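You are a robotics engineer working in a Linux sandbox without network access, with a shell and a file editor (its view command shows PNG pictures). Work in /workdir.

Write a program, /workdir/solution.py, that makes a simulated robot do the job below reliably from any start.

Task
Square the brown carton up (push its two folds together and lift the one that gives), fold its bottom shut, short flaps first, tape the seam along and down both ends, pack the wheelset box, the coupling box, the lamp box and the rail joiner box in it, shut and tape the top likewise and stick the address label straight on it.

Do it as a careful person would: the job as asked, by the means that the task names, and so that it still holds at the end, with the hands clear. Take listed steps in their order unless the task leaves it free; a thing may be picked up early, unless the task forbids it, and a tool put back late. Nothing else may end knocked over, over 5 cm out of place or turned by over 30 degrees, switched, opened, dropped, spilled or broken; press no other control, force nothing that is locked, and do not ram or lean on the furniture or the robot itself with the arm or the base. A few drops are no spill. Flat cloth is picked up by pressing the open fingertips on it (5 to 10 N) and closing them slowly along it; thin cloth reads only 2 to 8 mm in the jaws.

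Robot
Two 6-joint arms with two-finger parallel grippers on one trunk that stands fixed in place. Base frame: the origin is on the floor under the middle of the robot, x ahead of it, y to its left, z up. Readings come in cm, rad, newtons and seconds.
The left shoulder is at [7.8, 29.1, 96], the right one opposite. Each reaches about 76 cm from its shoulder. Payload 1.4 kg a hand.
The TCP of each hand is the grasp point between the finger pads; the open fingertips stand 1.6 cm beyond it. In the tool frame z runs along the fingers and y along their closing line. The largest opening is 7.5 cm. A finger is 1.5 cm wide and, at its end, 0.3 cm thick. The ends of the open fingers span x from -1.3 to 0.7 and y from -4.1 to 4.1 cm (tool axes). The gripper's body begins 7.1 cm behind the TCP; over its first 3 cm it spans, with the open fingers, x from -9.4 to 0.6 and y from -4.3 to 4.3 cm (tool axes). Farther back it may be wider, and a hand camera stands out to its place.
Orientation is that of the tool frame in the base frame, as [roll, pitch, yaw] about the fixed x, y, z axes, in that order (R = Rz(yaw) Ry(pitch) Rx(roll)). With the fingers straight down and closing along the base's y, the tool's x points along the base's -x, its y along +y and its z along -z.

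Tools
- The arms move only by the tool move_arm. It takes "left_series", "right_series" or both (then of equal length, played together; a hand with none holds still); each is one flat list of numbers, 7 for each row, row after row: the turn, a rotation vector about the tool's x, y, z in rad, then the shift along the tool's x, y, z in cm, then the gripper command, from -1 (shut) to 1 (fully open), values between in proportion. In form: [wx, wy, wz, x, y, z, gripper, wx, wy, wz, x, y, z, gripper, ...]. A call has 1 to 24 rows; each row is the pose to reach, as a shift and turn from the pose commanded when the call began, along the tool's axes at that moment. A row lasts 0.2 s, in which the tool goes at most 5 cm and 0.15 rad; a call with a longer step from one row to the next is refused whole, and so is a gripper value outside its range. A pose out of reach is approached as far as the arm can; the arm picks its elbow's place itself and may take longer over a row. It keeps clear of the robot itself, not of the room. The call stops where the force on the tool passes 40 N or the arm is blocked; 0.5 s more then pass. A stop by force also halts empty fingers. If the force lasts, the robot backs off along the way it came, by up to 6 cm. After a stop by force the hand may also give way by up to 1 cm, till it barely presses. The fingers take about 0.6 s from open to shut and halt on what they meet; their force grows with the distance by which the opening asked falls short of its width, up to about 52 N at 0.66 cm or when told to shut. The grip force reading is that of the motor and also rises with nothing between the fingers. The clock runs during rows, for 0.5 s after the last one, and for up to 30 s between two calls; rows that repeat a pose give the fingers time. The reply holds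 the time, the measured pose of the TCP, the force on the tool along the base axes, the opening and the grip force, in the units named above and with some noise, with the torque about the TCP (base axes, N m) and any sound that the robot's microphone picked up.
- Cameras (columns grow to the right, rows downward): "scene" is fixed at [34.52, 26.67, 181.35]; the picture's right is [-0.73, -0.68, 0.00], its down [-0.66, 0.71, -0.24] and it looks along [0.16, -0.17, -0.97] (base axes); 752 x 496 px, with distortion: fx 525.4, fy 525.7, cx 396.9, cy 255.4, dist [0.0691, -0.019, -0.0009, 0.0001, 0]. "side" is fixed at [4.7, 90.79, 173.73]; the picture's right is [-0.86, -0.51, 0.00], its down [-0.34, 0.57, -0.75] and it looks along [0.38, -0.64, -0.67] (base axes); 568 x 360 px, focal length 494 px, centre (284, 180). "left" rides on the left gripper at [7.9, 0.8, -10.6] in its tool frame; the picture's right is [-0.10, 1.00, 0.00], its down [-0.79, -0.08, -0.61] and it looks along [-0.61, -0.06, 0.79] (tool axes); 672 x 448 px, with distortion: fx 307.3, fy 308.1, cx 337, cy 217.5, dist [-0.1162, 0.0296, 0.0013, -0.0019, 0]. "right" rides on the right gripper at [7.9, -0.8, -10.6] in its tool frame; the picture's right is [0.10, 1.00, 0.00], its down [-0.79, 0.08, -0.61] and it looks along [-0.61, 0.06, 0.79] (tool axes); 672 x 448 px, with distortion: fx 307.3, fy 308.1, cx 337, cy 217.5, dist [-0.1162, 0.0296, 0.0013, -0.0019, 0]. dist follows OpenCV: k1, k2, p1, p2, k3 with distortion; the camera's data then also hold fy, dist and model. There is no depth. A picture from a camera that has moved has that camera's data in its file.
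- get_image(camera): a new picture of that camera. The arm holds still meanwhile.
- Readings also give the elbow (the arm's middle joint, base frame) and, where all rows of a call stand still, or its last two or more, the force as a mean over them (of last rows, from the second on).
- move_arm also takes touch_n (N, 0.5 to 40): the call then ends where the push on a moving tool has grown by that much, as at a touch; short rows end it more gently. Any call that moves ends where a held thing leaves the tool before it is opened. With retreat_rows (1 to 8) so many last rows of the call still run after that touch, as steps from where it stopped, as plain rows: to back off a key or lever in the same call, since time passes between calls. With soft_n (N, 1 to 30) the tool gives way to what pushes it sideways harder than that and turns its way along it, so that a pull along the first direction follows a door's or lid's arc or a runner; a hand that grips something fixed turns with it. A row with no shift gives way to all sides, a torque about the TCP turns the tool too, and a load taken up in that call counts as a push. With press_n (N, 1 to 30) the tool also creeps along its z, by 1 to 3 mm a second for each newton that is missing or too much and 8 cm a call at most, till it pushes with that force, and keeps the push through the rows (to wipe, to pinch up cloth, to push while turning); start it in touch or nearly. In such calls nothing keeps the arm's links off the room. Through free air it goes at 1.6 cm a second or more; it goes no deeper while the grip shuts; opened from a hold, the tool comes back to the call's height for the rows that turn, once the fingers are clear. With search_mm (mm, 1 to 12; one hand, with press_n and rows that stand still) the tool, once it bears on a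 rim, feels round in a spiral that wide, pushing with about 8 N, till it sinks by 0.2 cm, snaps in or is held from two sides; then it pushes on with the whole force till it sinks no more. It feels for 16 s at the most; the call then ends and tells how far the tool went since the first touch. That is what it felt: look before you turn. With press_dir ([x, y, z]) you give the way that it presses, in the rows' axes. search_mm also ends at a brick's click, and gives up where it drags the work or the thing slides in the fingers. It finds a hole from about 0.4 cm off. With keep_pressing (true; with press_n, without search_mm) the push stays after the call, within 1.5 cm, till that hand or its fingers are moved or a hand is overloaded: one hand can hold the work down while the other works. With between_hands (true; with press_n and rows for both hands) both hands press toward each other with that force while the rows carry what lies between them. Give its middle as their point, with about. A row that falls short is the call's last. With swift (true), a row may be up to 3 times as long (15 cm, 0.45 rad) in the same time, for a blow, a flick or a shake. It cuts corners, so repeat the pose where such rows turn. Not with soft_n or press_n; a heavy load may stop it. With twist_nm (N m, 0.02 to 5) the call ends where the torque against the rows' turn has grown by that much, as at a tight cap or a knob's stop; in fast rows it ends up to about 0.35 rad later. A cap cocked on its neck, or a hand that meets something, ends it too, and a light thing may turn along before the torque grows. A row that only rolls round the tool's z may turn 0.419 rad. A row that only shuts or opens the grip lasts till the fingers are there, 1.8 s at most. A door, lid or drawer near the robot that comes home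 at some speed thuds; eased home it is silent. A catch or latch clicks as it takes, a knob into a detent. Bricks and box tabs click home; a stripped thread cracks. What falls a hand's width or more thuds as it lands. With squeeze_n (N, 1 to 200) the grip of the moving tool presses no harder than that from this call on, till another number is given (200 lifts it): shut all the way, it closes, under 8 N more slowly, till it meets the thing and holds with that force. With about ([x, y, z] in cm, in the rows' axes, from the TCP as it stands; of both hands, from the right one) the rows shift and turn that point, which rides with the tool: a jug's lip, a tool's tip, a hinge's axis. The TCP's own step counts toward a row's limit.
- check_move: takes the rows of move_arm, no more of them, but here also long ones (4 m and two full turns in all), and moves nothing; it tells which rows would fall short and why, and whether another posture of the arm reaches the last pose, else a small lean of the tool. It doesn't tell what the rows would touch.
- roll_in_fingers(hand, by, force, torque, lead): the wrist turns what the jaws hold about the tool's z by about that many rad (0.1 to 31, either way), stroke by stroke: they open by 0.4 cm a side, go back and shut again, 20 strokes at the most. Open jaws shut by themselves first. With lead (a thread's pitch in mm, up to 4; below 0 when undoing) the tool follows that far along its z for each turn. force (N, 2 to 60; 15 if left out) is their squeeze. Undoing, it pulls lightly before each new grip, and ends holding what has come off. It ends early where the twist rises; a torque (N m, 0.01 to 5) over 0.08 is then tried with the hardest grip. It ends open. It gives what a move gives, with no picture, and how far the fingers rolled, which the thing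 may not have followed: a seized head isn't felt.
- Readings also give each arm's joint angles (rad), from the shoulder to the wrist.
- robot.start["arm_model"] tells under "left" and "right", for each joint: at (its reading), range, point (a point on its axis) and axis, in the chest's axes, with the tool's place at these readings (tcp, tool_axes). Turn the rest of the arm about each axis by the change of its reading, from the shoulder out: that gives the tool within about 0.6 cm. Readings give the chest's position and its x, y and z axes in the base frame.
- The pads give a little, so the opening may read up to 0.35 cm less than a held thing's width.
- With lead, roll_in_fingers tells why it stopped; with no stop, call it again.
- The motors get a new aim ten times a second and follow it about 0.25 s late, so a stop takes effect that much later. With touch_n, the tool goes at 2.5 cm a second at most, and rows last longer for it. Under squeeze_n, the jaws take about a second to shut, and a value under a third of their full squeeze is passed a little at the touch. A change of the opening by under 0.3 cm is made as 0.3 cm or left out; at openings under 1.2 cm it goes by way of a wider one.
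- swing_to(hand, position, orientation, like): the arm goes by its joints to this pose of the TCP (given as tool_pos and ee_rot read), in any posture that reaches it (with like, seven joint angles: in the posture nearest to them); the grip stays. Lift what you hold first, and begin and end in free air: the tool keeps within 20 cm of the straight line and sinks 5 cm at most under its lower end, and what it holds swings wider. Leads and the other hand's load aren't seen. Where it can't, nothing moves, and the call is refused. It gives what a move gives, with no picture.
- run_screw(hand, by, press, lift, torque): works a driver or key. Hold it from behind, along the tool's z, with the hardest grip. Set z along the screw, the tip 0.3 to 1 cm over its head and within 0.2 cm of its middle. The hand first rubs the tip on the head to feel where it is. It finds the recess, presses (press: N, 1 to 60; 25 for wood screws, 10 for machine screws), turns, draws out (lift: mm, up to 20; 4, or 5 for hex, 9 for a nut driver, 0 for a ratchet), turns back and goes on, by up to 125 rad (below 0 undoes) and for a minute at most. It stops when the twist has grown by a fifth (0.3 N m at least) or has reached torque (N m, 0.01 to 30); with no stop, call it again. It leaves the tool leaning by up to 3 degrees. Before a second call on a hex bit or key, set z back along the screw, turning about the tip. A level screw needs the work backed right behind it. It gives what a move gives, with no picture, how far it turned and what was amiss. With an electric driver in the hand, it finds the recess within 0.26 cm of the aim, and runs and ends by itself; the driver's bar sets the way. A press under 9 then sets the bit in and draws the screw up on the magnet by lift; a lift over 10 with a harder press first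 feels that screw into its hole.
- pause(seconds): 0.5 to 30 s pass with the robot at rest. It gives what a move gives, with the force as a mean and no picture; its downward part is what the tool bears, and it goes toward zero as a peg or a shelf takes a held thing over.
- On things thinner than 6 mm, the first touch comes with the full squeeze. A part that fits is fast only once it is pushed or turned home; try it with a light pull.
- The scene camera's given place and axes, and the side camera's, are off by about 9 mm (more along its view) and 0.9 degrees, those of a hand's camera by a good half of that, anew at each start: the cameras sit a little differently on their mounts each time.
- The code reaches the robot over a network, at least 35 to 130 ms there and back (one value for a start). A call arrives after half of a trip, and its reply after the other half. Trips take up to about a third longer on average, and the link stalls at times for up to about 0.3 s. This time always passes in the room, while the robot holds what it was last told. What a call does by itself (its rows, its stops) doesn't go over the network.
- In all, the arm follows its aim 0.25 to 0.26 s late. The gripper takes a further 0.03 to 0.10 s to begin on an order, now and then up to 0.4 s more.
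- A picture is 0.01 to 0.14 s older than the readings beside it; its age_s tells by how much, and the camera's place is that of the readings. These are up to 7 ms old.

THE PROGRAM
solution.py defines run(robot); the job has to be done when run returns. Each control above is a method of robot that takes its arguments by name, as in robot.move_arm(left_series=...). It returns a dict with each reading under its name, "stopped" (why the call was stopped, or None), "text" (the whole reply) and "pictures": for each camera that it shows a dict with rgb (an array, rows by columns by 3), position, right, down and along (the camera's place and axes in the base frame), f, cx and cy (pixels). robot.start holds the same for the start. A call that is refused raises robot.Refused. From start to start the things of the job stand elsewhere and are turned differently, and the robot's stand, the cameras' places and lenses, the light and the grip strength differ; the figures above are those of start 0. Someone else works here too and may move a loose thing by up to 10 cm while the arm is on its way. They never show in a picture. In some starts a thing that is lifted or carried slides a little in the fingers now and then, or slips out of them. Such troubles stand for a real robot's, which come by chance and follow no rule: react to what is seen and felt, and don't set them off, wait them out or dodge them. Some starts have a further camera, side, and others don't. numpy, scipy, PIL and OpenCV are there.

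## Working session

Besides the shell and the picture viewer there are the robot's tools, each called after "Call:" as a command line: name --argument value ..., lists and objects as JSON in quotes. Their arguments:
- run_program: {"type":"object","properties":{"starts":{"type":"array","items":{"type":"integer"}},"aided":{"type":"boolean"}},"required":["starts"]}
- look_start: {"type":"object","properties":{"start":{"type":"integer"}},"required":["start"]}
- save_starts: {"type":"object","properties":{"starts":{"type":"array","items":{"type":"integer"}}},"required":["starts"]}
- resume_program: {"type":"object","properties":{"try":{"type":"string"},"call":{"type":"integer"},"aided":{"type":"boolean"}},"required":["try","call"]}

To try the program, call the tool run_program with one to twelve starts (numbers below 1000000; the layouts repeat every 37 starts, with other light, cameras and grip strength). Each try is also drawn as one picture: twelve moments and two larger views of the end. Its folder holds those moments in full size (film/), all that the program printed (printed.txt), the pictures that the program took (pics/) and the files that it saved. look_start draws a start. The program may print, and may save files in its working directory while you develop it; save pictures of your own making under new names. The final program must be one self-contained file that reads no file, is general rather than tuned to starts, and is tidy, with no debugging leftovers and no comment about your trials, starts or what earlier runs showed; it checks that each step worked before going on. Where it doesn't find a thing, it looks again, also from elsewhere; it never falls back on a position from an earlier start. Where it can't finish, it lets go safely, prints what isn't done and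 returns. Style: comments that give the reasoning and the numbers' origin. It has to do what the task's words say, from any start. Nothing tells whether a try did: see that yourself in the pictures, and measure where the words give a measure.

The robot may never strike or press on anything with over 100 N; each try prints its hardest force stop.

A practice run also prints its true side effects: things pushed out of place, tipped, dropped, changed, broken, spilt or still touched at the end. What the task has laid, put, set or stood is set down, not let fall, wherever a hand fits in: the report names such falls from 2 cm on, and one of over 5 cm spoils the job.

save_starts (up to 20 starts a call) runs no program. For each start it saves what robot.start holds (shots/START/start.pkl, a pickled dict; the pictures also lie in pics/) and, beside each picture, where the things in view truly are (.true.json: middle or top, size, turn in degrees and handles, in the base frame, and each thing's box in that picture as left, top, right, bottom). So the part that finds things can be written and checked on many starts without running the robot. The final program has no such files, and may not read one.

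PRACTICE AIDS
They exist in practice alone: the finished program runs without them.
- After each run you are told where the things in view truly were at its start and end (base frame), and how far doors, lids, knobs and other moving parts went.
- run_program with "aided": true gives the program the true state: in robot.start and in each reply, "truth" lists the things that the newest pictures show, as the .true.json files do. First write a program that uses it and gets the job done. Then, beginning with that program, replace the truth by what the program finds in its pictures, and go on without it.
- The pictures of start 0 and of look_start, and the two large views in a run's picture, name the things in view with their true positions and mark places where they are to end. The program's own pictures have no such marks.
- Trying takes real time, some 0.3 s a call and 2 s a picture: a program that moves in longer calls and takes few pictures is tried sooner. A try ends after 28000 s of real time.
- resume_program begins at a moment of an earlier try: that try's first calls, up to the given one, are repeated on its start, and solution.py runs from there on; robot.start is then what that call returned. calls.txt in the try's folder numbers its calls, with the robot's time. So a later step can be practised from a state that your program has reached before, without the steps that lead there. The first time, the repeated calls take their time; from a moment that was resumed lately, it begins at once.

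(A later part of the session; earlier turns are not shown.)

```bash
cd /workdir; cat src/a_base.py src/b_arm.py
```

```text
"""Makes up the brown carton, packs the four boxes in it, tapes it and labels it.

Lengths are in cm, forces in N and angles in degrees unless they are joint angles (rad).
"""
import re
from collections import Counter, namedtuple
from functools import partial

import cv2
import numpy as np
from scipy.spatial.transform import Rotation

X, Y, Z = np.eye(3)
LEVEL = np.eye(3)

# ---------------------------------------------------------------------------------------
# The things of the job, as measured on the bench
# ---------------------------------------------------------------------------------------

BENCH = 80.0                  # height of the bench top

# The carton's own axes: x across it, y along the seam, z toward the open end.
HALF_X, HALF_Y = 7.25, 10.5   # half the inside; the walls' creases lie on their inner faces
CARD = 0.35                   # thickness of the card
MID_X, MID_Y = HALF_X + CARD / 2, HALF_Y + CARD / 2   # the flaps hinge in the card's middle
END = HALF_Y + CARD           # from the middle to the outside of an end wall
LONG_HINGE = 4.6              # from the middle of the walls to the long flaps' creases
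SHORT_HINGE = 4.25            # the short flaps' creases lie one card lower
FLAP = 7.25                   # from crease to free edge
SHUT = LONG_HINGE + CARD / 2  # from the middle to the outside of a shut end
OPEN = LONG_HINGE + FLAP      # from the middle to the edges of an open end
TAPE = 4.8                    # width of the tape

BOXES = {                     # in the order of packing: colour, then length, width, height
    "wheelset box": ("blue", (7.0, 4.0, 3.4)),
    "coupling box": ("red", (6.2, 4.2, 2.4)),
    "lamp box": ("green", (7.2, 3.6, 2.8)),
    "rail joiner box": ("yellow", (5.2, 3.6, 2.6)),
}
BOARD = (42.0, 19.0, 1.4)     # carries the boxes and the label feeder
LABEL = (11.4, 7.6)
LABEL_Z = 88.9                # it lies on top of its feeder...
OVERHANG = 2.4                # ...and one end stands out by this much


class Snag(Exception):
    """A step did not go as it should."""


# ---------------------------------------------------------------------------------------
# Small geometry
# ---------------------------------------------------------------------------------------

def vec(*values):
    return np.array(values, float)


def turn(rotvec):
    return Rotation.from_rotvec(rotvec).as_matrix()


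def rotvec(R):
    return Rotation.from_matrix(R).as_rotvec()


def rx(angle):
    return turn(X * np.radians(angle))


def ry(angle):
    return turn(Y * np.radians(angle))


def rz(angle):
    return turn(Z * np.radians(angle))


def sin(angle):
    return np.sin(np.radians(angle))


def cos(angle):
    return np.cos(np.radians(angle))


def length(v):
    return np.linalg.norm(v, axis=-1)


def bearing(v):
    return np.degrees(np.arctan2(v[1], v[0]))


def fold_angle(angle, period=360):
    """The same direction, within half a period of zero."""
    return (angle + period / 2) % period - period / 2


def blend(R0, R1, share):
    return R0 @ turn(rotvec(R0.T @ R1) * np.clip(share, 0, 1))


def aim(azimuth, tilt, roll=0):
    """Fingers tilted from straight down toward an azimuth. Unrolled, the camera is below."""
    return rz(azimuth) @ ry(-tilt) @ rz(roll) @ np.diag([-1.0, 1.0, -1.0])


class Place(namedtuple("Place", "p yaw")):
    """Where a thing stands and how it is turned about the vertical."""

    @property
    def R(self):
        return rz(self.yaw)

    def at(self, x, y, z):
        return self.p + self.R @ vec(x, y, z)

    def local(self, point):
        return (point - self.p) @ self.R

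    def differs(self, other, distance, angle):
        return length(self.p - other.p) > distance or abs(self.yaw - other.yaw) > angle


Block = namedtuple("Block", "p R half")   # a cuboid: middle, axes, half its size


def block(place, middle, size):
    return Block(place.at(*middle), place.R, vec(*size) / 2)


def in_blocks(points, blocks):
    """The points in the axes of each block, as (..., block, 3), and the blocks' half sizes."""
    middles, axes, halves = (np.array(part) for part in zip(*blocks))
    return np.einsum("...bi,bij->...bj", points[..., None, :] - middles, axes), halves


def distances(points, blocks):
    """From each point to each block; below zero inside."""
    local, halves = in_blocks(points, blocks)
    beyond = np.abs(local) - halves
    return length(np.maximum(beyond, 0)) + np.minimum(beyond.max(-1), 0)


# ---------------------------------------------------------------------------------------
# The arm: joints, give, bulk and routes. A hand's pose is that of its fingertips.
# ---------------------------------------------------------------------------------------

TIP = 1.6   # from the TCP to the fingertips

# From robot.start["arm_model"]: a turret, three joints in its plane, a sideways joint, a roll.
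TURRET = vec(6, 30, 96)
SHOULDER_OFFSET, UPPER_ARM, ELBOW_OFFSET, FOREARM, WRIST_LINK = 2.0, 26.4, 6.0, 24.5, 7.4
WRIST_TO_TIP = vec(4.4, 0, 16.63 + TIP)
LOWEST = vec(-2.583, -1.536, 0.035, -1.536, 0.035, -2.059)
HIGHEST = vec(3.019, 2.059, 3.054, 1.536, 3.107, 2.059)
# N cm per rad, from how far each joint reads off its command under a known push.
STIFFNESS = vec(25000, 25000, 25000, 1150, 1150, 1100)
# About how many cm the hand moves for a rad of each joint.
LEVERS = vec(45, 45, 35, 24, 18, 10)
LINK_RADIUS = 4.2


def forward(side, joints):
    """Fingertips, tool axes and points along the forearm and wrist; side is +1 for left."""
    q = np.moveaxis(np.asarray(joints, float), -1, 0)[..., None]
    out = X * np.cos(q[0]) - Y * np.sin(q[0])
    sideways = X * np.sin(q[0]) + Y * np.cos(q[0])

    def link(from_upright):
        return out * np.sin(from_upright) + Z * np.cos(from_upright)

    forearm, last = q[1] + q[2], q[1] + q[2] + q[3]
    elbow = (TURRET * (1, side, 1) + SHOULDER_OFFSET * out + UPPER_ARM * link(q[1])
             + ELBOW_OFFSET * link(forearm - np.pi / 2))
    bend = elbow + FOREARM * link(forearm)
    wrist = bend + WRIST_LINK * link(last)
    z = link(last) * np.sin(q[4]) - sideways * np.cos(q[4])
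    unrolled = link(last + np.pi / 2)
    x = unrolled * np.cos(q[5]) - np.cross(z, unrolled) * np.sin(q[5])
    R = np.stack([x, np.cross(z, x), z], -1)
    # The last two points stand for the motor that sticks out on the back of the wrist.
    links = [elbow + (bend - elbow) * share for share in (0, 0.25, 0.5, 0.75, 1)]
    links += [wrist, wrist - 5.5 * unrolled, (bend + wrist) / 2 - 5 * unrolled]
    return wrist + R @ WRIST_TO_TIP, R, np.stack(links, -2)


def inverse(side, tip, R):
    """Joint angles for a pose, and how many rad of room are left (below zero: out of reach)."""
    x, z = R[..., 0], R[..., 2]
    wrist = tip - R @ WRIST_TO_TIP - TURRET * (1, side, 1)
    azimuth = np.arctan2(wrist[..., 1], wrist[..., 0])
    c, s = np.cos(azimuth), np.sin(azimuth)
    last = np.arctan2(z[..., 0] * c + z[..., 1] * s, z[..., 2])
    sideways = np.arccos(np.clip(z[..., 0] * s - z[..., 1] * c, -1, 1))
    out = np.hypot(wrist[..., 0], wrist[..., 1]) - SHOULDER_OFFSET - WRIST_LINK * np.sin(last)
    up = wrist[..., 2] - WRIST_LINK * np.cos(last)
    span, lower = np.hypot(out, up), np.hypot(ELBOW_OFFSET, FOREARM)
    bend = np.arccos(np.clip((span**2 - UPPER_ARM**2 - lower**2) / (2 * UPPER_ARM * lower), -1, 1))
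    shoulder = np.arctan2(out, up) - np.arctan2(lower * np.sin(bend), UPPER_ARM + lower * np.cos(bend))
    elbow = bend + np.arctan2(ELBOW_OFFSET, FOREARM)
    unrolled = np.stack([np.cos(last) * c, np.cos(last) * s, -np.sin(last)], -1)
    roll = np.arctan2((np.cross(x, unrolled) * z).sum(-1), (x * unrolled).sum(-1))
    pitch = fold_angle(last - shoulder - elbow, 2 * np.pi)
    joints = np.stack([-azimuth, shoulder, elbow, pitch, sideways, roll], -1)
    room = np.minimum(joints - LOWEST, HIGHEST - joints).min(-1)
    # The arm is stretched at 51.6 cm; the last centimetre is of no use.
    return joints, np.minimum(room, (50.5 - span) * 0.08)


def brace(side, tip, R, loads):
    """The pose to command so that the soft joints, bent by the loads, leave the hand at the
    given one. A load is a point in the tool's axes and the force that acts on it."""
    joints, room = inverse(side, tip, R)
    if room < -0.08 or not any(force.any() for _, force in loads):
        return tip, R
    tips, axes, _ = forward(side, np.vstack([joints, joints + 1e-4 * np.eye(6)]))
    work = sum((tips + axes @ point) @ force for point, force in loads)
    return forward(side, joints - (work[1:] - work[0]) / 1e-4 / STIFFNESS)[:2]


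def hand_points(gap):
    """Points on the outside of a hand that is open by gap, in its axes."""
    points = []
    for back in (0, 1.5, 3, 5, 7, 8.6):
        # A finger is a plate: one edge straight, one slanted, thicker toward its root.
        thick, slanted = 0.3 + 0.22 * back, -1.3 - 0.94 * back
        for x, y in ((0.7, thick), ((0.7 + slanted) / 2, thick), (slanted, 0.3 * thick)):
            points += [(x, gap / 2 + y, -back), (x, -gap / 2 - y, -back)]
    points += [(x, y, z) for x in (0.6, -4.4, -9.4) for y in (-4.3, 0, 4.3) for z in (-8.7, -11.7)]
    points += [(x, y, z) for x in (7, 10.5) for y in (-2.3, 2.3) for z in (-11.3, -15)]   # camera
    points += [(3, 0, -13), (5, 0, -13)]                                                  # its stalk
    points += [(-4.4 + 3.3 * cos(a), 3.3 * sin(a), z) for a in range(0, 360, 60)          # motor
               for z in (-15, -19, -22)]
    return np.array(points)


def bulk(side, joints, gap, cargo=()):
    """The arm as balls: their middles and radii. Cargo is rows of x, y, z, radius."""
    tip, R, links = forward(side, joints)
    balls = np.vstack([np.pad(hand_points(gap), ((0, 0), (0, 1))), np.reshape(cargo, (-1, 4))])
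    middles = tip[..., None, :] + np.einsum("...ij,kj->...ki", R, balls[:, :3])
    return (np.concatenate([middles, links], -2),
            np.append(balls[:, 3], [LINK_RADIUS] * links.shape[-2]))


def find_route(start, goal, shape, blocks, other):
    """Joint postures from start to goal that keep shape(joints) clear of the blocks and of
    the other arm's balls, or None. Two trees of free moves grow till they meet."""
    def clearances(joints):
        middles, radii = shape(joints)
        to_blocks = (distances(middles, blocks) - radii[:, None]).min(1)
        to_arm = (length(middles[:, :, None] - other[0]) - radii[:, None] - other[1]).min((1, 2))
        return np.column_stack([to_blocks, to_arm - 1.5]), middles

    end_gaps, end_middles = clearances(np.array([start, goal]))

    def walk(a, b):
        """The free part of the move from a to b, and whether that is all of it."""
        count = int(np.abs((b - a) * LEVERS).sum() / 2) + 1
        joints = a + (b - a) * np.arange(1, count + 1)[:, None] / count
        gaps, middles = clearances(joints)
        # 2.5 cm cover the arm's cut corners. Near an end that is closer to something, the
        # need starts from what that end has and grows with the distance from it.
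        away = length(middles[:, None] - end_middles).max(-1)
        free = (gaps >= np.minimum(2.5, (end_gaps - 0.25 + 0.2 * away[..., None]).min(1))).all(1)
        return joints[:count if free.all() else free.argmin()], free.all()

    def grow(tree, target):
        branch = min(tree, key=lambda b: np.abs((b[-1] - target) * LEVERS).sum())
        joints, arrived = walk(branch[-1], target)
        if len(joints):
            branch = branch + [joints[-1]]
            tree.append(branch)
        return branch, arrived

    if walk(start, goal)[1]:
        return [start, goal]
    chance = np.random.default_rng(0)
    # Stay in front of the trunk, with the elbow up.
    low = np.maximum(LOWEST + 0.06, (-1.3, -0.8, 0, -2, 0, -3))
    high = np.minimum(HIGHEST - 0.06, (1.3, 1.5, 2.6, 2, 4, 3))
    trees = [[start]], [[goal]]
    for attempt in range(1200):
        mine, theirs = trees[attempt % 2], trees[1 - attempt % 2]
        stride = chance.normal(size=6) * chance.choice([3, 8]) / LEVERS
        near, _ = grow(mine, np.clip(mine[chance.integers(len(mine))][-1] + stride, low, high))
        far, met = grow(theirs, near[-1])
        if met:
            break
    else:
        return None
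    route = (near + far[-2::-1])[::-1 if attempt % 2 else 1]
    for _ in range(40):   # cut the detours
        i, j = sorted(chance.integers(len(route) - 1, size=2))
        a, b = (route[k] + (route[k + 1] - route[k]) * chance.random() for k in (i, j))
        if i < j and walk(a, b)[1]:
            route = route[:i + 1] + [a, b] + route[j + 1:]
    return route
```

```bash
cd /workdir; cat src/c_rig.py
```

```text
# ---------------------------------------------------------------------------------------
# Moving the hands
# ---------------------------------------------------------------------------------------

WIDE = 7.5          # the largest opening
NOTHING = vec(0, 0, 0)

# A waypoint: where the hand's working point is to be, the tool's axes, the force that the
# point is to exert there, and the opening (None leaves it as it is).
Goal = namedtuple("Goal", "p R push gap", defaults=(NOTHING, None))


class Hand:
    def __init__(self, name, side):
        self.name, self.side = name, side
        self.gap = WIDE           # the opening last asked for
        self.point = NOTHING      # the working point, in the tool's axes from the fingertips
        self.source = None        # where it took a box from
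        self.take(None, (), None)

    def take(self, name, cargo, refuge, weight=(NOTHING, NOTHING)):
        """Cargo is the thing as balls; the refuge a goal where it is out of the way."""
        self.holds, self.cargo, self.refuge, self.weight = name, cargo, refuge, weight

    def let_go(self):
        self.take(None, (), None)
        self.work_with(NOTHING)

    def read(self, reply):
        self.R = Rotation.from_euler("xyz", reply[self.name + "_ee_rot"]).as_matrix()
        self.tip = vec(*reply[self.name + "_tool_pos"]) + TIP * self.R[:, 2]
        self.width = reply[self.name + "_gripper_width"]

    @property
    def p(self):
        """Where the working point is, by the readings."""
        return self.tip + self.R @ self.point

    @property
    def joints(self):
        return inverse(self.side, self.tip, self.R)[0]

    def restart(self):
        """The robot takes the measured pose as its new command after a stop."""
        self.command = self.tip, self.R
        self.goal = Goal(self.p, self.R)

    def work_with(self, point):
        self.goal = self.goal._replace(p=self.goal.p + self.goal.R @ (point - self.point))
        self.point = point

    def command_for(self, goal):
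        return brace(self.side, goal.p - goal.R @ self.point, goal.R,
                     [self.weight, (self.point, -goal.push)])

    def bulk(self, joints, gap=None):
        return bulk(self.side, joints, self.gap if gap is None else gap, self.cargo)

    def covers(self):
        """Blocks that stand for this arm where it may hide something from a camera."""
        links = forward(self.side, self.joints)[2]
        upper = np.linspace(TURRET * (1, self.side, 1), links[0], 5)
        parts = [((-4.4, 0, -11), (5.5, 5.5, 3)), ((-4.4, 0, -18), (3.6, 3.6, 4)),
                 ((5.5, 0, -13.2), (5.2, 2, 2))]
        for y in (-self.width / 2 - 0.5, self.width / 2 + 0.5):
            parts += [((-1.5, y, -1.5), (2.5, 0.7, 1.7)), ((-3.5, y, -5.5), (4.5, 1.5, 2.5))]
        return ([Block(self.tip + self.R @ middle, self.R, vec(*half)) for middle, half in parts]
                + [Block(p, LEVEL, vec(3.8, 3.8, 3.8)) for p in (*links, *upper)])


class Rig:
    """The two arms, and what they have to keep clear of."""

    def __init__(self, robot):
        self.robot = robot
        self.left, self.right = self.hands = Hand("left", 1), Hand("right", -1)
        self.obstacles = {}
        self.heard = Counter()
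        self.read(robot.start)
        for hand in self.hands:
            hand.restart()

    def read(self, reply):
        for hand in self.hands:
            hand.read(reply)
        for sounds in re.findall(r"heard: (.*)", reply["text"]):
            self.heard.update(re.findall(r"\w+", sounds))

    def other(self, hand):
        return self.right if hand is self.left else self.left

    def blocks(self, without=()):
        return [b for name, group in self.obstacles.items() if name not in without for b in group]

    def pause(self, seconds):
        self.read(self.robot.pause(seconds=seconds))

    def send(self, goals, **options):
        """Plays one row for each goal. Tells whether a touch ended it; any other stop snags."""
        rows = {hand: [] for hand in goals}
        last = {hand: hand.command for hand in goals}
        for step in zip(*goals.values()):
            ahead = {hand: hand.command_for(goal) for hand, goal in zip(goals, step)}
            # Bracing can lengthen a row beyond the 5 cm and 0.15 rad allowed.
            parts = max(int(max(length(ahead[h][0] - last[h][0]) / 4.6,
                                length(rotvec(last[h][1].T @ ahead[h][1])) / 0.145)) + 1 for h in goals)
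            for hand, goal in zip(goals, step):
                (p0, R0), (p1, R1) = last[hand], ahead[hand]
                rows[hand] += [(p0 + (p1 - p0) * share, blend(R0, R1, share), goal)
                               for share in np.arange(1, parts + 1) / parts]
            last = ahead
        for first in range(0, len(next(iter(rows.values()))), 24):
            series = {}
            for hand in goals:
                p0, R0 = hand.command
                series[hand.name + "_series"] = [
                    float(number) for p, R, goal in rows[hand][first:first + 24]
                    for number in (*rotvec(R0.T @ R), *((p - TIP * R[:, 2] - p0) @ R0 + TIP * Z),
                                   np.clip(2 * goal.gap / WIDE - 1, -1, 1))]
            reply = self.robot.move_arm(**series, **options)
            self.read(reply)
            for hand in goals:
                p, R, hand.goal = rows[hand][first:first + 24][-1]
                hand.command, hand.gap = (p, R), hand.goal.gap
            if reply["stopped"]:
                for hand in self.hands:
                    hand.restart()
                if "touch_n" in options:
                    return True
                raise Snag("a move was stopped: " + reply["stopped"][:60])
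            short = [hand for hand in goals if re.search(
                rf"^{hand.name}.*(out of reach|would meet)", reply["text"], re.MULTILINE)]
            for hand in short:
                hand.restart()
            if short:
                raise Snag(f"the {short[0].name} hand fell short of its pose")
        return False

    def move(self, paths, step=1.5, **options):
        """Takes the hands together through their goals, along straight lines of step cm a row."""
        goals = {hand: [hand.goal._replace(gap=hand.gap)] for hand in paths}
        for targets in zip(*paths.values()):
            starts = [goals[hand][-1] for hand in paths]
            # The force changes by 3 N a row at the most, so that it doesn't come as a blow.
            count = max(int(max(length(b.p - a.p) / step, length(b.push - a.push) / 3,
                                length(rotvec(a.R.T @ b.R)) / min(0.08 * step, 0.13))) + 1
                        for a, b in zip(starts, targets))
            for hand, a, b in zip(paths, starts, targets):
                gap = a.gap if b.gap is None else b.gap
                goals[hand] += [Goal(a.p + (b.p - a.p) * share, blend(a.R, b.R, share),
                                     a.push + (b.push - a.push) * share, a.gap + (gap - a.gap) * share)
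                                for share in np.arange(1, count + 1) / count]
        return self.send({hand: rows[1:] for hand, rows in goals.items()}, **options)

    def go(self, hand, *goals, **options):
        return self.move({hand: goals}, **options)

    def shift(self, hand, *offsets, **options):
        """Moves the hand by these offsets from its last goal, and lets its push go."""
        p, R = hand.goal[:2]
        return self.go(hand, *[Goal(p + offset, R) for offset in offsets], **options)

    def grip(self, hand, gap, **options):
        self.send({hand: [hand.goal._replace(gap=gap)] * 3}, **options)

    def settle(self, hand, goal, within=0.1):
        """Goes to a goal in free air and takes out what the joints' friction leaves over."""
        self.go(hand, goal, step=1)
        for _ in range(2):
            if length(goal.p - hand.p) > within:
                self.go(hand, goal._replace(p=hand.goal.p + 0.8 * (goal.p - hand.p)))

    def feel(self, goals, before=1.0, beyond=2.0, stride=0.4):
        """Edges the hands along their pushes till they meet something near their goals, and
        leaves them bearing on it. Gives how much farther off it was, averaged over the hands.

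        The force reading is swamped by friction, but a hand that stops following is plain.
        """
        ways = {hand: goal.push / length(goal.push) for hand, goal in goals.items()}

        def at(depth):
            return {hand: [goal._replace(p=goal.p + ways[hand] * depth, push=NOTHING)]
                    for hand, goal in goals.items()}

        def reached():
            return np.mean([(hand.p - goal.p) @ ways[hand] for hand, goal in goals.items()])

        # The run-up turns the joints' friction the way it will act from here on.
        self.move({hand: far + at(-before)[hand] for hand, far in at(-before - 1).items()}, step=0.8)
        last = reached()
        lag = np.clip(-before - last, 0, 0.4)
        for depth in np.arange(stride - before, beyond, stride):
            self.move(at(depth))
            if reached() - last < 0.45 * stride:
                offset = reached() + lag
                self.move({hand: [goal._replace(p=goal.p + ways[hand] * offset)]
                           for hand, goal in goals.items()})
                return offset
            last = reached()
        raise Snag("nothing was felt where it should be")

    def travel(self, goals):
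        """Takes the hands to their goals, one after the other, clear of everything known."""
        for order in (list(goals), list(goals)[::-1]):
            routes = self.routes({hand: goals[hand] for hand in order})
            if routes:
                for hand, rows in routes.items():
                    self.send({hand: rows})
                return
        raise Snag("there is no free way for the " + " and ".join(h.name for h in goals) + " hand")

    def routes(self, goals):
        postures = {hand: hand.joints for hand in self.hands}
        routes = {}
        for hand, goal in goals.items():
            gap = hand.gap if goal.gap is None else goal.gap
            end, room = inverse(hand.side, goal.p - goal.R @ hand.point, goal.R)
            if room < -0.04:
                raise Snag(f"the {hand.name} hand can't reach {goal.p.round()}")
            other = self.other(hand)
            route = find_route(postures[hand], end, partial(hand.bulk, gap=max(gap, hand.width)),
                               self.blocks(), other.bulk(postures[other]))
            if route is None:
                return None
            postures[hand] = end
            # Rows as long as a row may be, evenly spaced along the route.
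            joints = np.vstack([np.linspace(a, b, 40) for a, b in zip(route, route[1:])])
            tips, axes, _ = forward(hand.side, joints)
            turns = length(rotvec(np.swapaxes(axes[:-1], 1, 2) @ axes[1:]))
            way = np.cumsum([0, *np.maximum(length(np.diff(tips, axis=0)) / 4, turns / 0.13) + 1e-9])
            marks = np.linspace(0, way[-1], int(way[-1]) + 2)[1:]
            tips, axes, _ = forward(hand.side, np.column_stack([np.interp(marks, way, q) for q in joints.T]))
            routes[hand] = [Goal(tip + R @ hand.point, R, NOTHING, gap) for tip, R in zip(tips, axes)]
        return routes

    def ease(self, hand, goals, without=()):
        """1 if the arm has 8 degrees of room in its joints and 1.5 cm of air at all these
        goals; less as it gets tight, below 0 where it doesn't work."""
        axes = np.array([goal.R for goal in goals])
        joints, room = inverse(hand.side, np.array([g.p for g in goals]) - axes @ hand.point, axes)
        middles, radii = hand.bulk(joints, goals[0].gap)
        air = (distances(middles, self.blocks(("bench", *without))) - radii[:, None]).min()
        return min(np.degrees(room.min()) / 8, air / 1.5, 1)

    def choose(self, hand, styles, goals_of, without=()):
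        """The first style of doing something that is easy for the arm, or else the easiest."""
        best = None, -np.inf
        for style in styles:
            ease = self.ease(hand, goals_of(style), without)
            if ease == 1:
                return style
            best = max(best, (style, ease), key=lambda pair: pair[1])
        return best[0]
```

```bash
cd /workdir; cat src/d_vision.py
```

```text
# ---------------------------------------------------------------------------------------
# Seeing: a thing is found by laying its outline and colours over the picture
# ---------------------------------------------------------------------------------------

# Hue (degrees) of each colour, and how far it may stray under a colour cast.
HUES = {"red": (0, 16), "orange": (31, 12), "yellow": (50, 14), "green": (140, 45),
        "blue": (218, 22)}
DIRECTIONS = 12   # edges are sorted into so many directions


class Shape:
    """What a thing looks like in its own axes: solid blocks, edges and coloured spots."""

    def __init__(self):
        self.blocks, self.points, self.tangents, self.spots = [], [], [], {}

    def edge(self, start, end, spacing=0.7):
        count = int(length(end - start) / spacing) + 1
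        shares = (np.arange(count)[:, None] + 0.5) / count
        self.points.append(start + (end - start) * shares)
        self.tangents.append(np.tile((end - start) / length(end - start), (count, 1)))

    def outline(self, corners, spacing=0.7):
        for start, end in zip(corners, np.roll(corners, 1, axis=0)):
            self.edge(start, end, spacing)

    def ring(self, middle, radius):
        self.outline([middle + radius * vec(cos(a), sin(a), 0) for a in range(0, 360, 12)])

    def sheet(self, corner, a, b, open_start=False, open_end=False):
        """A rectangle of card that spans a and b from its corner. An end that runs on into
        the next sheet is open: it shows no edge."""
        self.edge(corner, corner + b)
        self.edge(corner + a, corner + a + b)
        for start, is_open in ((corner, open_start), (corner + b, open_end)):
            if not is_open:
                self.edge(start, start + a)
        u, v = a / length(a), b / length(b)
        self.blocks.append(Block(corner + (a + b) / 2, np.column_stack([u, v, np.cross(u, v)]),
                                 vec(length(a), length(b), 0.03) / 2))

    def cuboid(self, middle, size, spacing=0.7):
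        half = vec(*size) / 2
        top = middle + half * np.array([(1, 1, 1), (1, -1, 1), (-1, -1, 1), (-1, 1, 1)])
        self.outline(top, spacing)
        self.outline(top - Z * size[2], spacing)
        for corner in top:
            self.edge(corner, corner - Z * size[2], spacing)
        self.blocks.append(Block(vec(*middle), LEVEL, half))

    def paint(self, colour, xs, ys, zs):
        grid = np.stack(np.meshgrid(xs, ys, zs), -1).reshape(-1, 3)
        self.spots[colour] = np.vstack([self.spots.get(colour, grid[:0]), grid])


def hidden(points, eye, blocks, slack=0.25):
    """Which points have a block between them and the eye, not counting one they lie on."""
    if not blocks:
        return np.zeros(len(points), bool)
    start, halves = in_blocks(points, blocks)
    ray = in_blocks(eye, blocks)[0] - start
    distance = length(ray)
    ray /= distance[..., None]
    ray[np.abs(ray) < 1e-6] = 1e-6
    a, b = (-halves - start) / ray, (halves - start) / ray
    enters, leaves = np.minimum(a, b).max(-1), np.maximum(a, b).min(-1)
    return ((leaves > np.maximum(enters, slack)) & (leaves < distance)).any(-1)


class View:
    """One picture, freed of distortion, with maps of its edges and colours."""

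    def __init__(self, picture, covers=(), shrink=1):
        self.eye = vec(*picture["position"])
        self.axes = np.array([picture[name] for name in ("right", "down", "along")], float)
        self.focal = vec(picture["f"], picture.get("fy", picture["f"])) / shrink
        self.centre = (vec(picture["cx"], picture["cy"]) + 0.5) / shrink - 0.5
        self.covers = list(covers)
        lens = np.vstack([np.column_stack([np.diag(self.focal), self.centre]), Z])
        distortion = vec(*picture.get("dist", [0] * 5))
        rgb = cv2.resize(picture["rgb"], None, fx=1 / shrink, fy=1 / shrink, interpolation=cv2.INTER_AREA)
        filled = cv2.undistort(np.ones(rgb.shape[:2], np.float32), lens, distortion)
        self.filled = cv2.erode(filled, np.ones((7, 7)), borderValue=0)
        self.rgb = rgb = cv2.undistort(rgb, lens, distortion)
        self.hue, self.saturation, self.value = cv2.split(
            cv2.cvtColor(cv2.GaussianBlur(rgb, (0, 0), 0.8).astype(np.float32) / 255,
                         cv2.COLOR_RGB2HSV))

        # Logarithms make an edge as strong in shadow as in light. Card on wood differs
        # more in tint than in brightness, so the two tints count double.
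        red, green, blue = cv2.split(np.log(rgb.astype(np.float32) + 15))
        layers = [cv2.GaussianBlur(layer, (0, 0), blur) for layer, blur in (
            ((red + green + blue) / 3, 0.7), (2 * (red - green), 1.2), (2 * (green - blue), 1.2))]
        slopes = np.array([np.gradient(layer) for layer in layers])
        across = [np.sqrt(((slopes[:, 0] * float(cos(a)) - slopes[:, 1] * float(sin(a))) ** 2).sum(0))
                  for a in np.arange(DIRECTIONS) * 180 / DIRECTIONS]
        # An edge changes the picture across itself but not along itself. A step of 2 % a
        # pixel counts half, so that faint card edges weigh nearly as much as black on white.
        excess = [np.maximum(across[k] - across[k - DIRECTIONS // 2], 0) for k in range(DIRECTIONS)]
        self.edges = np.array([cv2.GaussianBlur(e / (e + 0.02), (0, 0), 0.7) for e in excess])
        # Where the edges lie amid others, as in print, a match says little.
        self.edges -= np.array([cv2.blur(e, (11, 11)) for e in self.edges]) * 0.5
        # A cut edge shows its flutes, a pattern that changes the picture in every direction.
        busy = np.min([cv2.GaussianBlur(slope, (0, 0), 1.3) for slope in across], 0)
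        busy = np.maximum(busy - 1.2 * np.median(busy), 0)
        self.colours = {"flutes": busy / (busy + 0.015)}

    def colour(self, name):
        """From 0 to 1: how well each pixel has this colour."""
        if name not in self.colours:
            saturation, value = self.saturation, self.value
            if name == "white":
                match = np.clip((0.35 - saturation) * 6, 0, 1) * np.clip((value - 0.4) * 5, 0, 1)
            elif name == "dark":
                match = np.clip((0.45 - value) * 5, 0, 1) * np.clip((0.6 - saturation) * 5, 0, 1)
            elif name == "light":
                match = 1 - self.colour("dark")
            elif name == "slate":
                match = (np.abs(self.hue - 205) < 45) * np.clip(saturation * 8, 0, 1)
            else:
                hue, stray = HUES[name]
                match = (np.exp(-(fold_angle(self.hue - hue) / stray) ** 2)
                         * np.clip(saturation / 0.7, 0, 1))
            self.colours[name] = match.astype(np.float32)
        return self.colours[name]

    def pixels(self, points):
        local = (points - self.eye) @ self.axes.T
        return local[..., :2] / np.maximum(local[..., 2:], 1) * self.focal + self.centre

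    def shows(self, points):
        inside = sample(self.filled[None], self.pixels(points), 0) > 0.9
        return inside & ~hidden(points, self.eye, self.covers)

    def match(self, shape, places, spread=0):
        """How well the shape fits at each of the places (rows of x, y, z, yaw).

        What is hidden is worked out at the first place, so the others must lie near it.
        With a spread, an edge may be that many pixels off.
        """
        c, s = cos(places[:, 3:]), sin(places[:, 3:])

        def placed(points):
            x, y, z = points.T
            return np.stack([c * x - s * y, s * x + c * y, z + 0 * c], -1) + places[:, None, :3]

        def visible(points):
            eye = Place(places[0, :3], places[0, 3]).local(self.eye)
            return ~hidden(points, eye, shape.blocks)

        def mean(values, points):
            # What is covered counts a little against a place, or a sliver would fit best.
            clear = self.shows(placed(points)[0])
            return (values * clear).sum(-1) / (clear.sum() + 0.15 * (~clear).sum() + 1e-6)

        points, tangents = np.vstack(shape.points), np.vstack(shape.tangents)
        keep = visible(points)
        points, tangents = points[keep], tangents[keep]
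        uv = self.pixels(placed(points))
        run = self.pixels(placed(points + tangents * 0.3)) - uv
        direction = np.round(np.arctan2(run[..., 1], run[..., 0]) / np.pi * DIRECTIONS)
        score = mean(sample(self.spread(spread), uv, direction.astype(int) % DIRECTIONS), points)
        for name, spots in shape.spots.items():
            spots = spots[visible(spots)]
            tint = sample(self.colour(name)[None], self.pixels(placed(spots)), 0)
            score += 0.5 * mean(tint, spots) / len(shape.spots)
        return score

    def spread(self, reach):
        if reach not in self.colours:
            patch = np.ones((2 * reach + 1,) * 2, np.uint8)
            self.colours[reach] = np.array([cv2.dilate(e, patch) for e in self.edges])
        return self.colours[reach]

    def polish(self, shape, place, step=0.5):
        """Climbs from a place to the best fit nearby; gives that place and its score."""
        radius = length(np.vstack(shape.points)[:, :2]).mean()
        moves = np.array([(x, y, 0, np.degrees(a / radius))
                          for x in (0, -1, 1) for y in (0, -1, 1) for a in (0, -1, 1)])
        best = np.append(place.p, place.yaw)
        while step > 0.04:
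            scores = self.match(shape, best + moves * step)
            best = best + moves[scores.argmax()] * step
            step *= 0.5 if scores.argmax() == 0 else 0.9
        return Place(best[:3], best[3]), scores.max()

    def find(self, shape, guess, reach, swing):
        """The best fit within reach (cm in x and y) and swing (degrees) of a guess."""
        radius = length(np.vstack(shape.points)[:, :2]).mean()
        # A grid whose nearest node is at most three pixels off, tile by tile.
        step = 5 * length(guess.p - self.eye) / self.focal[0]
        yaws = guess.yaw + both_ways(swing, np.degrees(step / radius))
        tile = np.stack(np.meshgrid(*[both_ways(3 * step, step)] * 2, [0]), -1).reshape(-1, 3)
        leads = []
        for x in both_ways(np.broadcast_to(reach, 2)[0] + 3 * step, 7 * step):
            for y in both_ways(np.broadcast_to(reach, 2)[1] + 3 * step, 7 * step):
                for sector in np.array_split(np.sort(yaws), int(swing / 20) + 1):
                    sector = sector[np.argsort(np.abs(sector - sector.mean()))]
                    places = np.array([(*p, yaw) for yaw in sector for p in guess.p + (x, y, 0) + tile])
                    scores = self.match(shape, places, spread=2)
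                    leads.append((scores.max(), places[scores.argmax()]))
        leads.sort(key=lambda lead: -lead[0])
        fits = [self.polish(shape, Place(row[:3], row[3]), step / 2) for _, row in leads[:5]]
        return max(fits, key=lambda fit: fit[1])

    def confirms(self, shape, place, enough, within):
        """Whether the thing is still at its place, and fits nowhere near much better."""
        near, score = self.find(shape, place, 0, 5) if within > 2 else self.polish(shape, place)
        best, best_score = self.find(shape, place, 3 if within > 2 else 10, 5)
        return (score > enough and length(near.p - place.p) < within
                and (length(best.p - place.p) < within or best_score < 1.15 * score))


def both_ways(reach, step):
    """0, then steps to either side as far as reach."""
    count = int(reach / step + 1e-6)
    return np.array(sorted(range(-count, count + 1), key=abs)) * step


def sample(maps, uv, layer):
    """Values of the maps between their pixels."""
    uv = np.clip(uv, 0, vec(*maps.shape[:0:-1]) - 1.001)
    (u, v), (s, t) = np.moveaxis(uv.astype(int), -1, 0), np.moveaxis(uv % 1, -1, 0)
    return ((maps[layer, v, u] * (1 - s) + maps[layer, v, u + 1] * s) * (1 - t)
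            + (maps[layer, v + 1, u] * (1 - s) + maps[layer, v + 1, u + 1] * s) * t)


def box_shape(name, size):
    """A small box about the middle of its foot. White print covers the middle of its top."""
    colour, (long, wide, high) = BOXES[name][0], size
    shape = Shape()
    shape.cuboid(Z * high / 2, (long, wide, high), spacing=0.4)
    along, across = np.linspace(-0.43, 0.43, 7) * long, np.linspace(-0.4, 0.4, 5) * wide
    shape.paint(colour, along, across[[0, -1]], high)
    shape.paint(colour, along[[0, -1]], across, high)
    return shape


def board_shape():
    shape = Shape()
    x, y = BOARD[0] / 2, BOARD[1] / 2
    shape.outline([vec(x, y, 0), vec(x, -y, 0), vec(-x, -y, 0), vec(-x, y, 0)], spacing=1.5)
    shape.paint("slate", np.linspace(1 - x, x - 1, 15), (1 - y, y - 1), 0)
    shape.paint("slate", (1 - x, x - 1), np.linspace(1 - y, y - 1, 7), 0)
    return shape


def label_shape(on_feeder):
    """The label about its middle, the overhanging end toward -x."""
    shape = Shape()
    x, y = LABEL[0] / 2, LABEL[1] / 2
    shape.outline([vec(x, y, 0), vec(x, -y, 0), vec(-x, -y, 0), vec(-x, y, 0)], spacing=0.4)
    shape.paint("white", np.linspace(0.4 - x, x - 0.4, 9), (0.4 - y, y - 0.4), 0)
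    if on_feeder:
        shape.paint("dark", np.linspace(-2, 7.5, 6), (-5, 5), 0)
        shape.paint("dark", (6.6, 7.7), np.linspace(-4, 4, 5), 0)
    return shape


def gun_shape():
    """The tape gun on its side, about the point of the bench under its handle's middle."""
    shape = Shape()
    shape.cuboid(Z * 2.9, (13, 2.2, 3.4))
    shape.paint("red", np.linspace(-6, 6, 12), (-0.4, 0.4), 4.6)
    hub = vec(13, 2.45, 5.5)
    shape.ring(hub, 5.5)
    shape.ring(hub, 3.8)
    shape.paint("red", hub[0] + vec(-2, 0, 2), hub[1] + vec(-2, 0, 2), hub[2])
    shape.ring(vec(23.5, -3.3, 5.5), 1.25)
    return shape


def flat_shape():
    """The flat carton about the middle of its lower long wall; from above only the left
    and the back wall show, with their flaps and the slots between them."""
    shape = Shape()
    left, crease, right = HALF_Y, HALF_Y - 2 * HALF_X, -HALF_Y - 2 * HALF_X
    shape.outline([vec(OPEN, left, 0.9), vec(OPEN, right, 0.9),
                   vec(-OPEN, right, 0.9), vec(-OPEN, left, 0.9)])
    shape.edge(vec(-OPEN, crease, 1.2), vec(OPEN, crease, 1.2))
    for x in (-LONG_HINGE, LONG_HINGE):
        shape.edge(vec(x, left, 1.2), vec(x, right, 1.2), spacing=2)
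    return shape


def fingertip_shape(hand, view):
    """The outline of the last 3 cm of the shut fingers, drawn at the height of their tips."""
    points = np.array([(x, y * thick, -back) for y in (-1, 1) for x, thick, back in (
        (0.6, 0.3, 0), (-0.9, 0.2, 0), (0.6, 0.7, 3), (-3.9, 0.3, 3))])
    rays = hand.tip + points @ hand.R.T - view.eye
    level = view.eye - hand.tip + rays * (hand.tip - view.eye)[2] / rays[:, 2:]
    hull = cv2.convexHull(level[:, :2].astype(np.float32), returnPoints=False)[:, 0]
    shape = Shape()
    for a, b in zip(hull, np.roll(hull, 1)):
        if max(points[a, 2], points[b, 2]) > -3:
            shape.edge(level[a], level[b], spacing=0.2)
    # The finger has a recess of the same shape; only its outline has light all round it.
    rim = np.vstack(shape.points)
    outward = np.cross(np.vstack(shape.tangents), Z)
    outward *= np.sign((outward * (rim - level.mean(0))).sum(1))[:, None]
    shape.spots = {"dark": rim - 0.4 * outward, "light": rim + 0.5 * outward}
    return shape


class Carton(namedtuple("Carton", "place lying foot_shut shear near far left right taped",
                        defaults=(0, 0, 0, 0, 0, False))):
    """The opened carton. Its place is the middle of its walls. The end that is worked on
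    next is up, or faces the robot while it lies; the other end is its foot. Shear is how
    many degrees its corners are out of square, the far (or upper) wall to the left.
    The next four are how far the flaps of the working end are folded."""

    def grounded(self):
        """The same, with its middle at the height that the bench gives it."""
        height = MID_X * cos(self.shear) + CARD / 2 if self.lying else SHUT if self.foot_shut else OPEN
        return self._replace(place=self.place._replace(p=vec(*self.place.p[:2], BENCH + height)))

    def shape(self):
        shape = Shape()
        across, along, up = (ry(-90) if self.lying else LEVEL).T
        slant = across * cos(self.shear) + along * sin(self.shear)
        walls = ((-slant * MID_X, along * MID_Y, LONG_HINGE, self.near),
                 (slant * MID_X, along * MID_Y, LONG_HINGE, self.far),
                 (along * MID_Y, slant * MID_X, SHORT_HINGE, self.left),
                 (-along * MID_Y, slant * MID_X, SHORT_HINGE, self.right))
        rims = []
        for middle, half, hinge, fold in walls:
            inward = np.cross(up, half) / length(half)
            inward *= -np.sign(inward @ middle)
            foot = hinge if self.foot_shut else hinge + FLAP
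            shape.sheet(middle - half - up * foot, 2 * half, up * (foot + hinge), open_end=abs(fold) < 25)
            flap = FLAP * (up * cos(fold) + inward * sin(fold))
            shape.sheet(middle - half * 0.97 + up * hinge, 1.94 * half, flap, open_start=True, open_end=self.taped)
            if flap[2] > 2:
                rims.append(middle + up * hinge + flap + half * np.linspace(-0.9, 0.9, 15)[:, None])
        if rims:
            shape.spots["flutes"] = np.vstack(rims)
        for x in (-TAPE / 2, TAPE / 2) if self.taped else ():
            shape.edge(vec(x, -END, SHUT), vec(x, END, SHUT))
        return shape

    def block(self):
        flaps = min(self.near, self.far, self.left, self.right)
        top, foot = SHUT + FLAP * max(cos(flaps), 0), SHUT if self.foot_shut else OPEN
        long = 2 * (END + MID_X * abs(sin(self.shear)))
        if self.lying:
            return block(self.place, ((foot - top) / 2, 0, 0), (top + foot, long, 2 * MID_X + CARD))
        return block(self.place, (0, 0, (top - foot) / 2), (2 * MID_X + CARD, long, top + foot))

    def mended(self, view):
        """The same, moved by the little that makes it fit the view."""
        place = view.polish(self.shape(), self.place)[0]
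        return self if place.differs(self.place, 1.5, 5) else self._replace(place=place)

    def fit(self, view, unknown):
        """The carton as the view shows it, and the score. The unknown angles are tried in
        turn, and the place is mended after each round."""
        fits = [view.polish(self.shape(), self.place), view.find(self.shape(), self.place, 12, 35)]
        place, score = fits[int(fits[1][1] > 1.05 * fits[0][1])]
        carton = self._replace(place=place)
        for steps in (both_ways(90, 10), both_ways(9, 3)) if unknown else ():
            for name in unknown:
                scale, low, high = (0.5, -75, 45) if name == "shear" else (1, -12, 93)
                angles = getattr(carton, name) + steps * scale
                tries = [carton._replace(**{name: angle}).grounded() for angle in angles if low <= angle <= high]
                carton = max(tries, key=lambda c: view.match(c.shape(), np.array([[*c.place.p, c.place.yaw]]))[0])
            place, score = view.polish(carton.shape(), carton.place)
            carton = carton._replace(place=place)
        return carton, score
```

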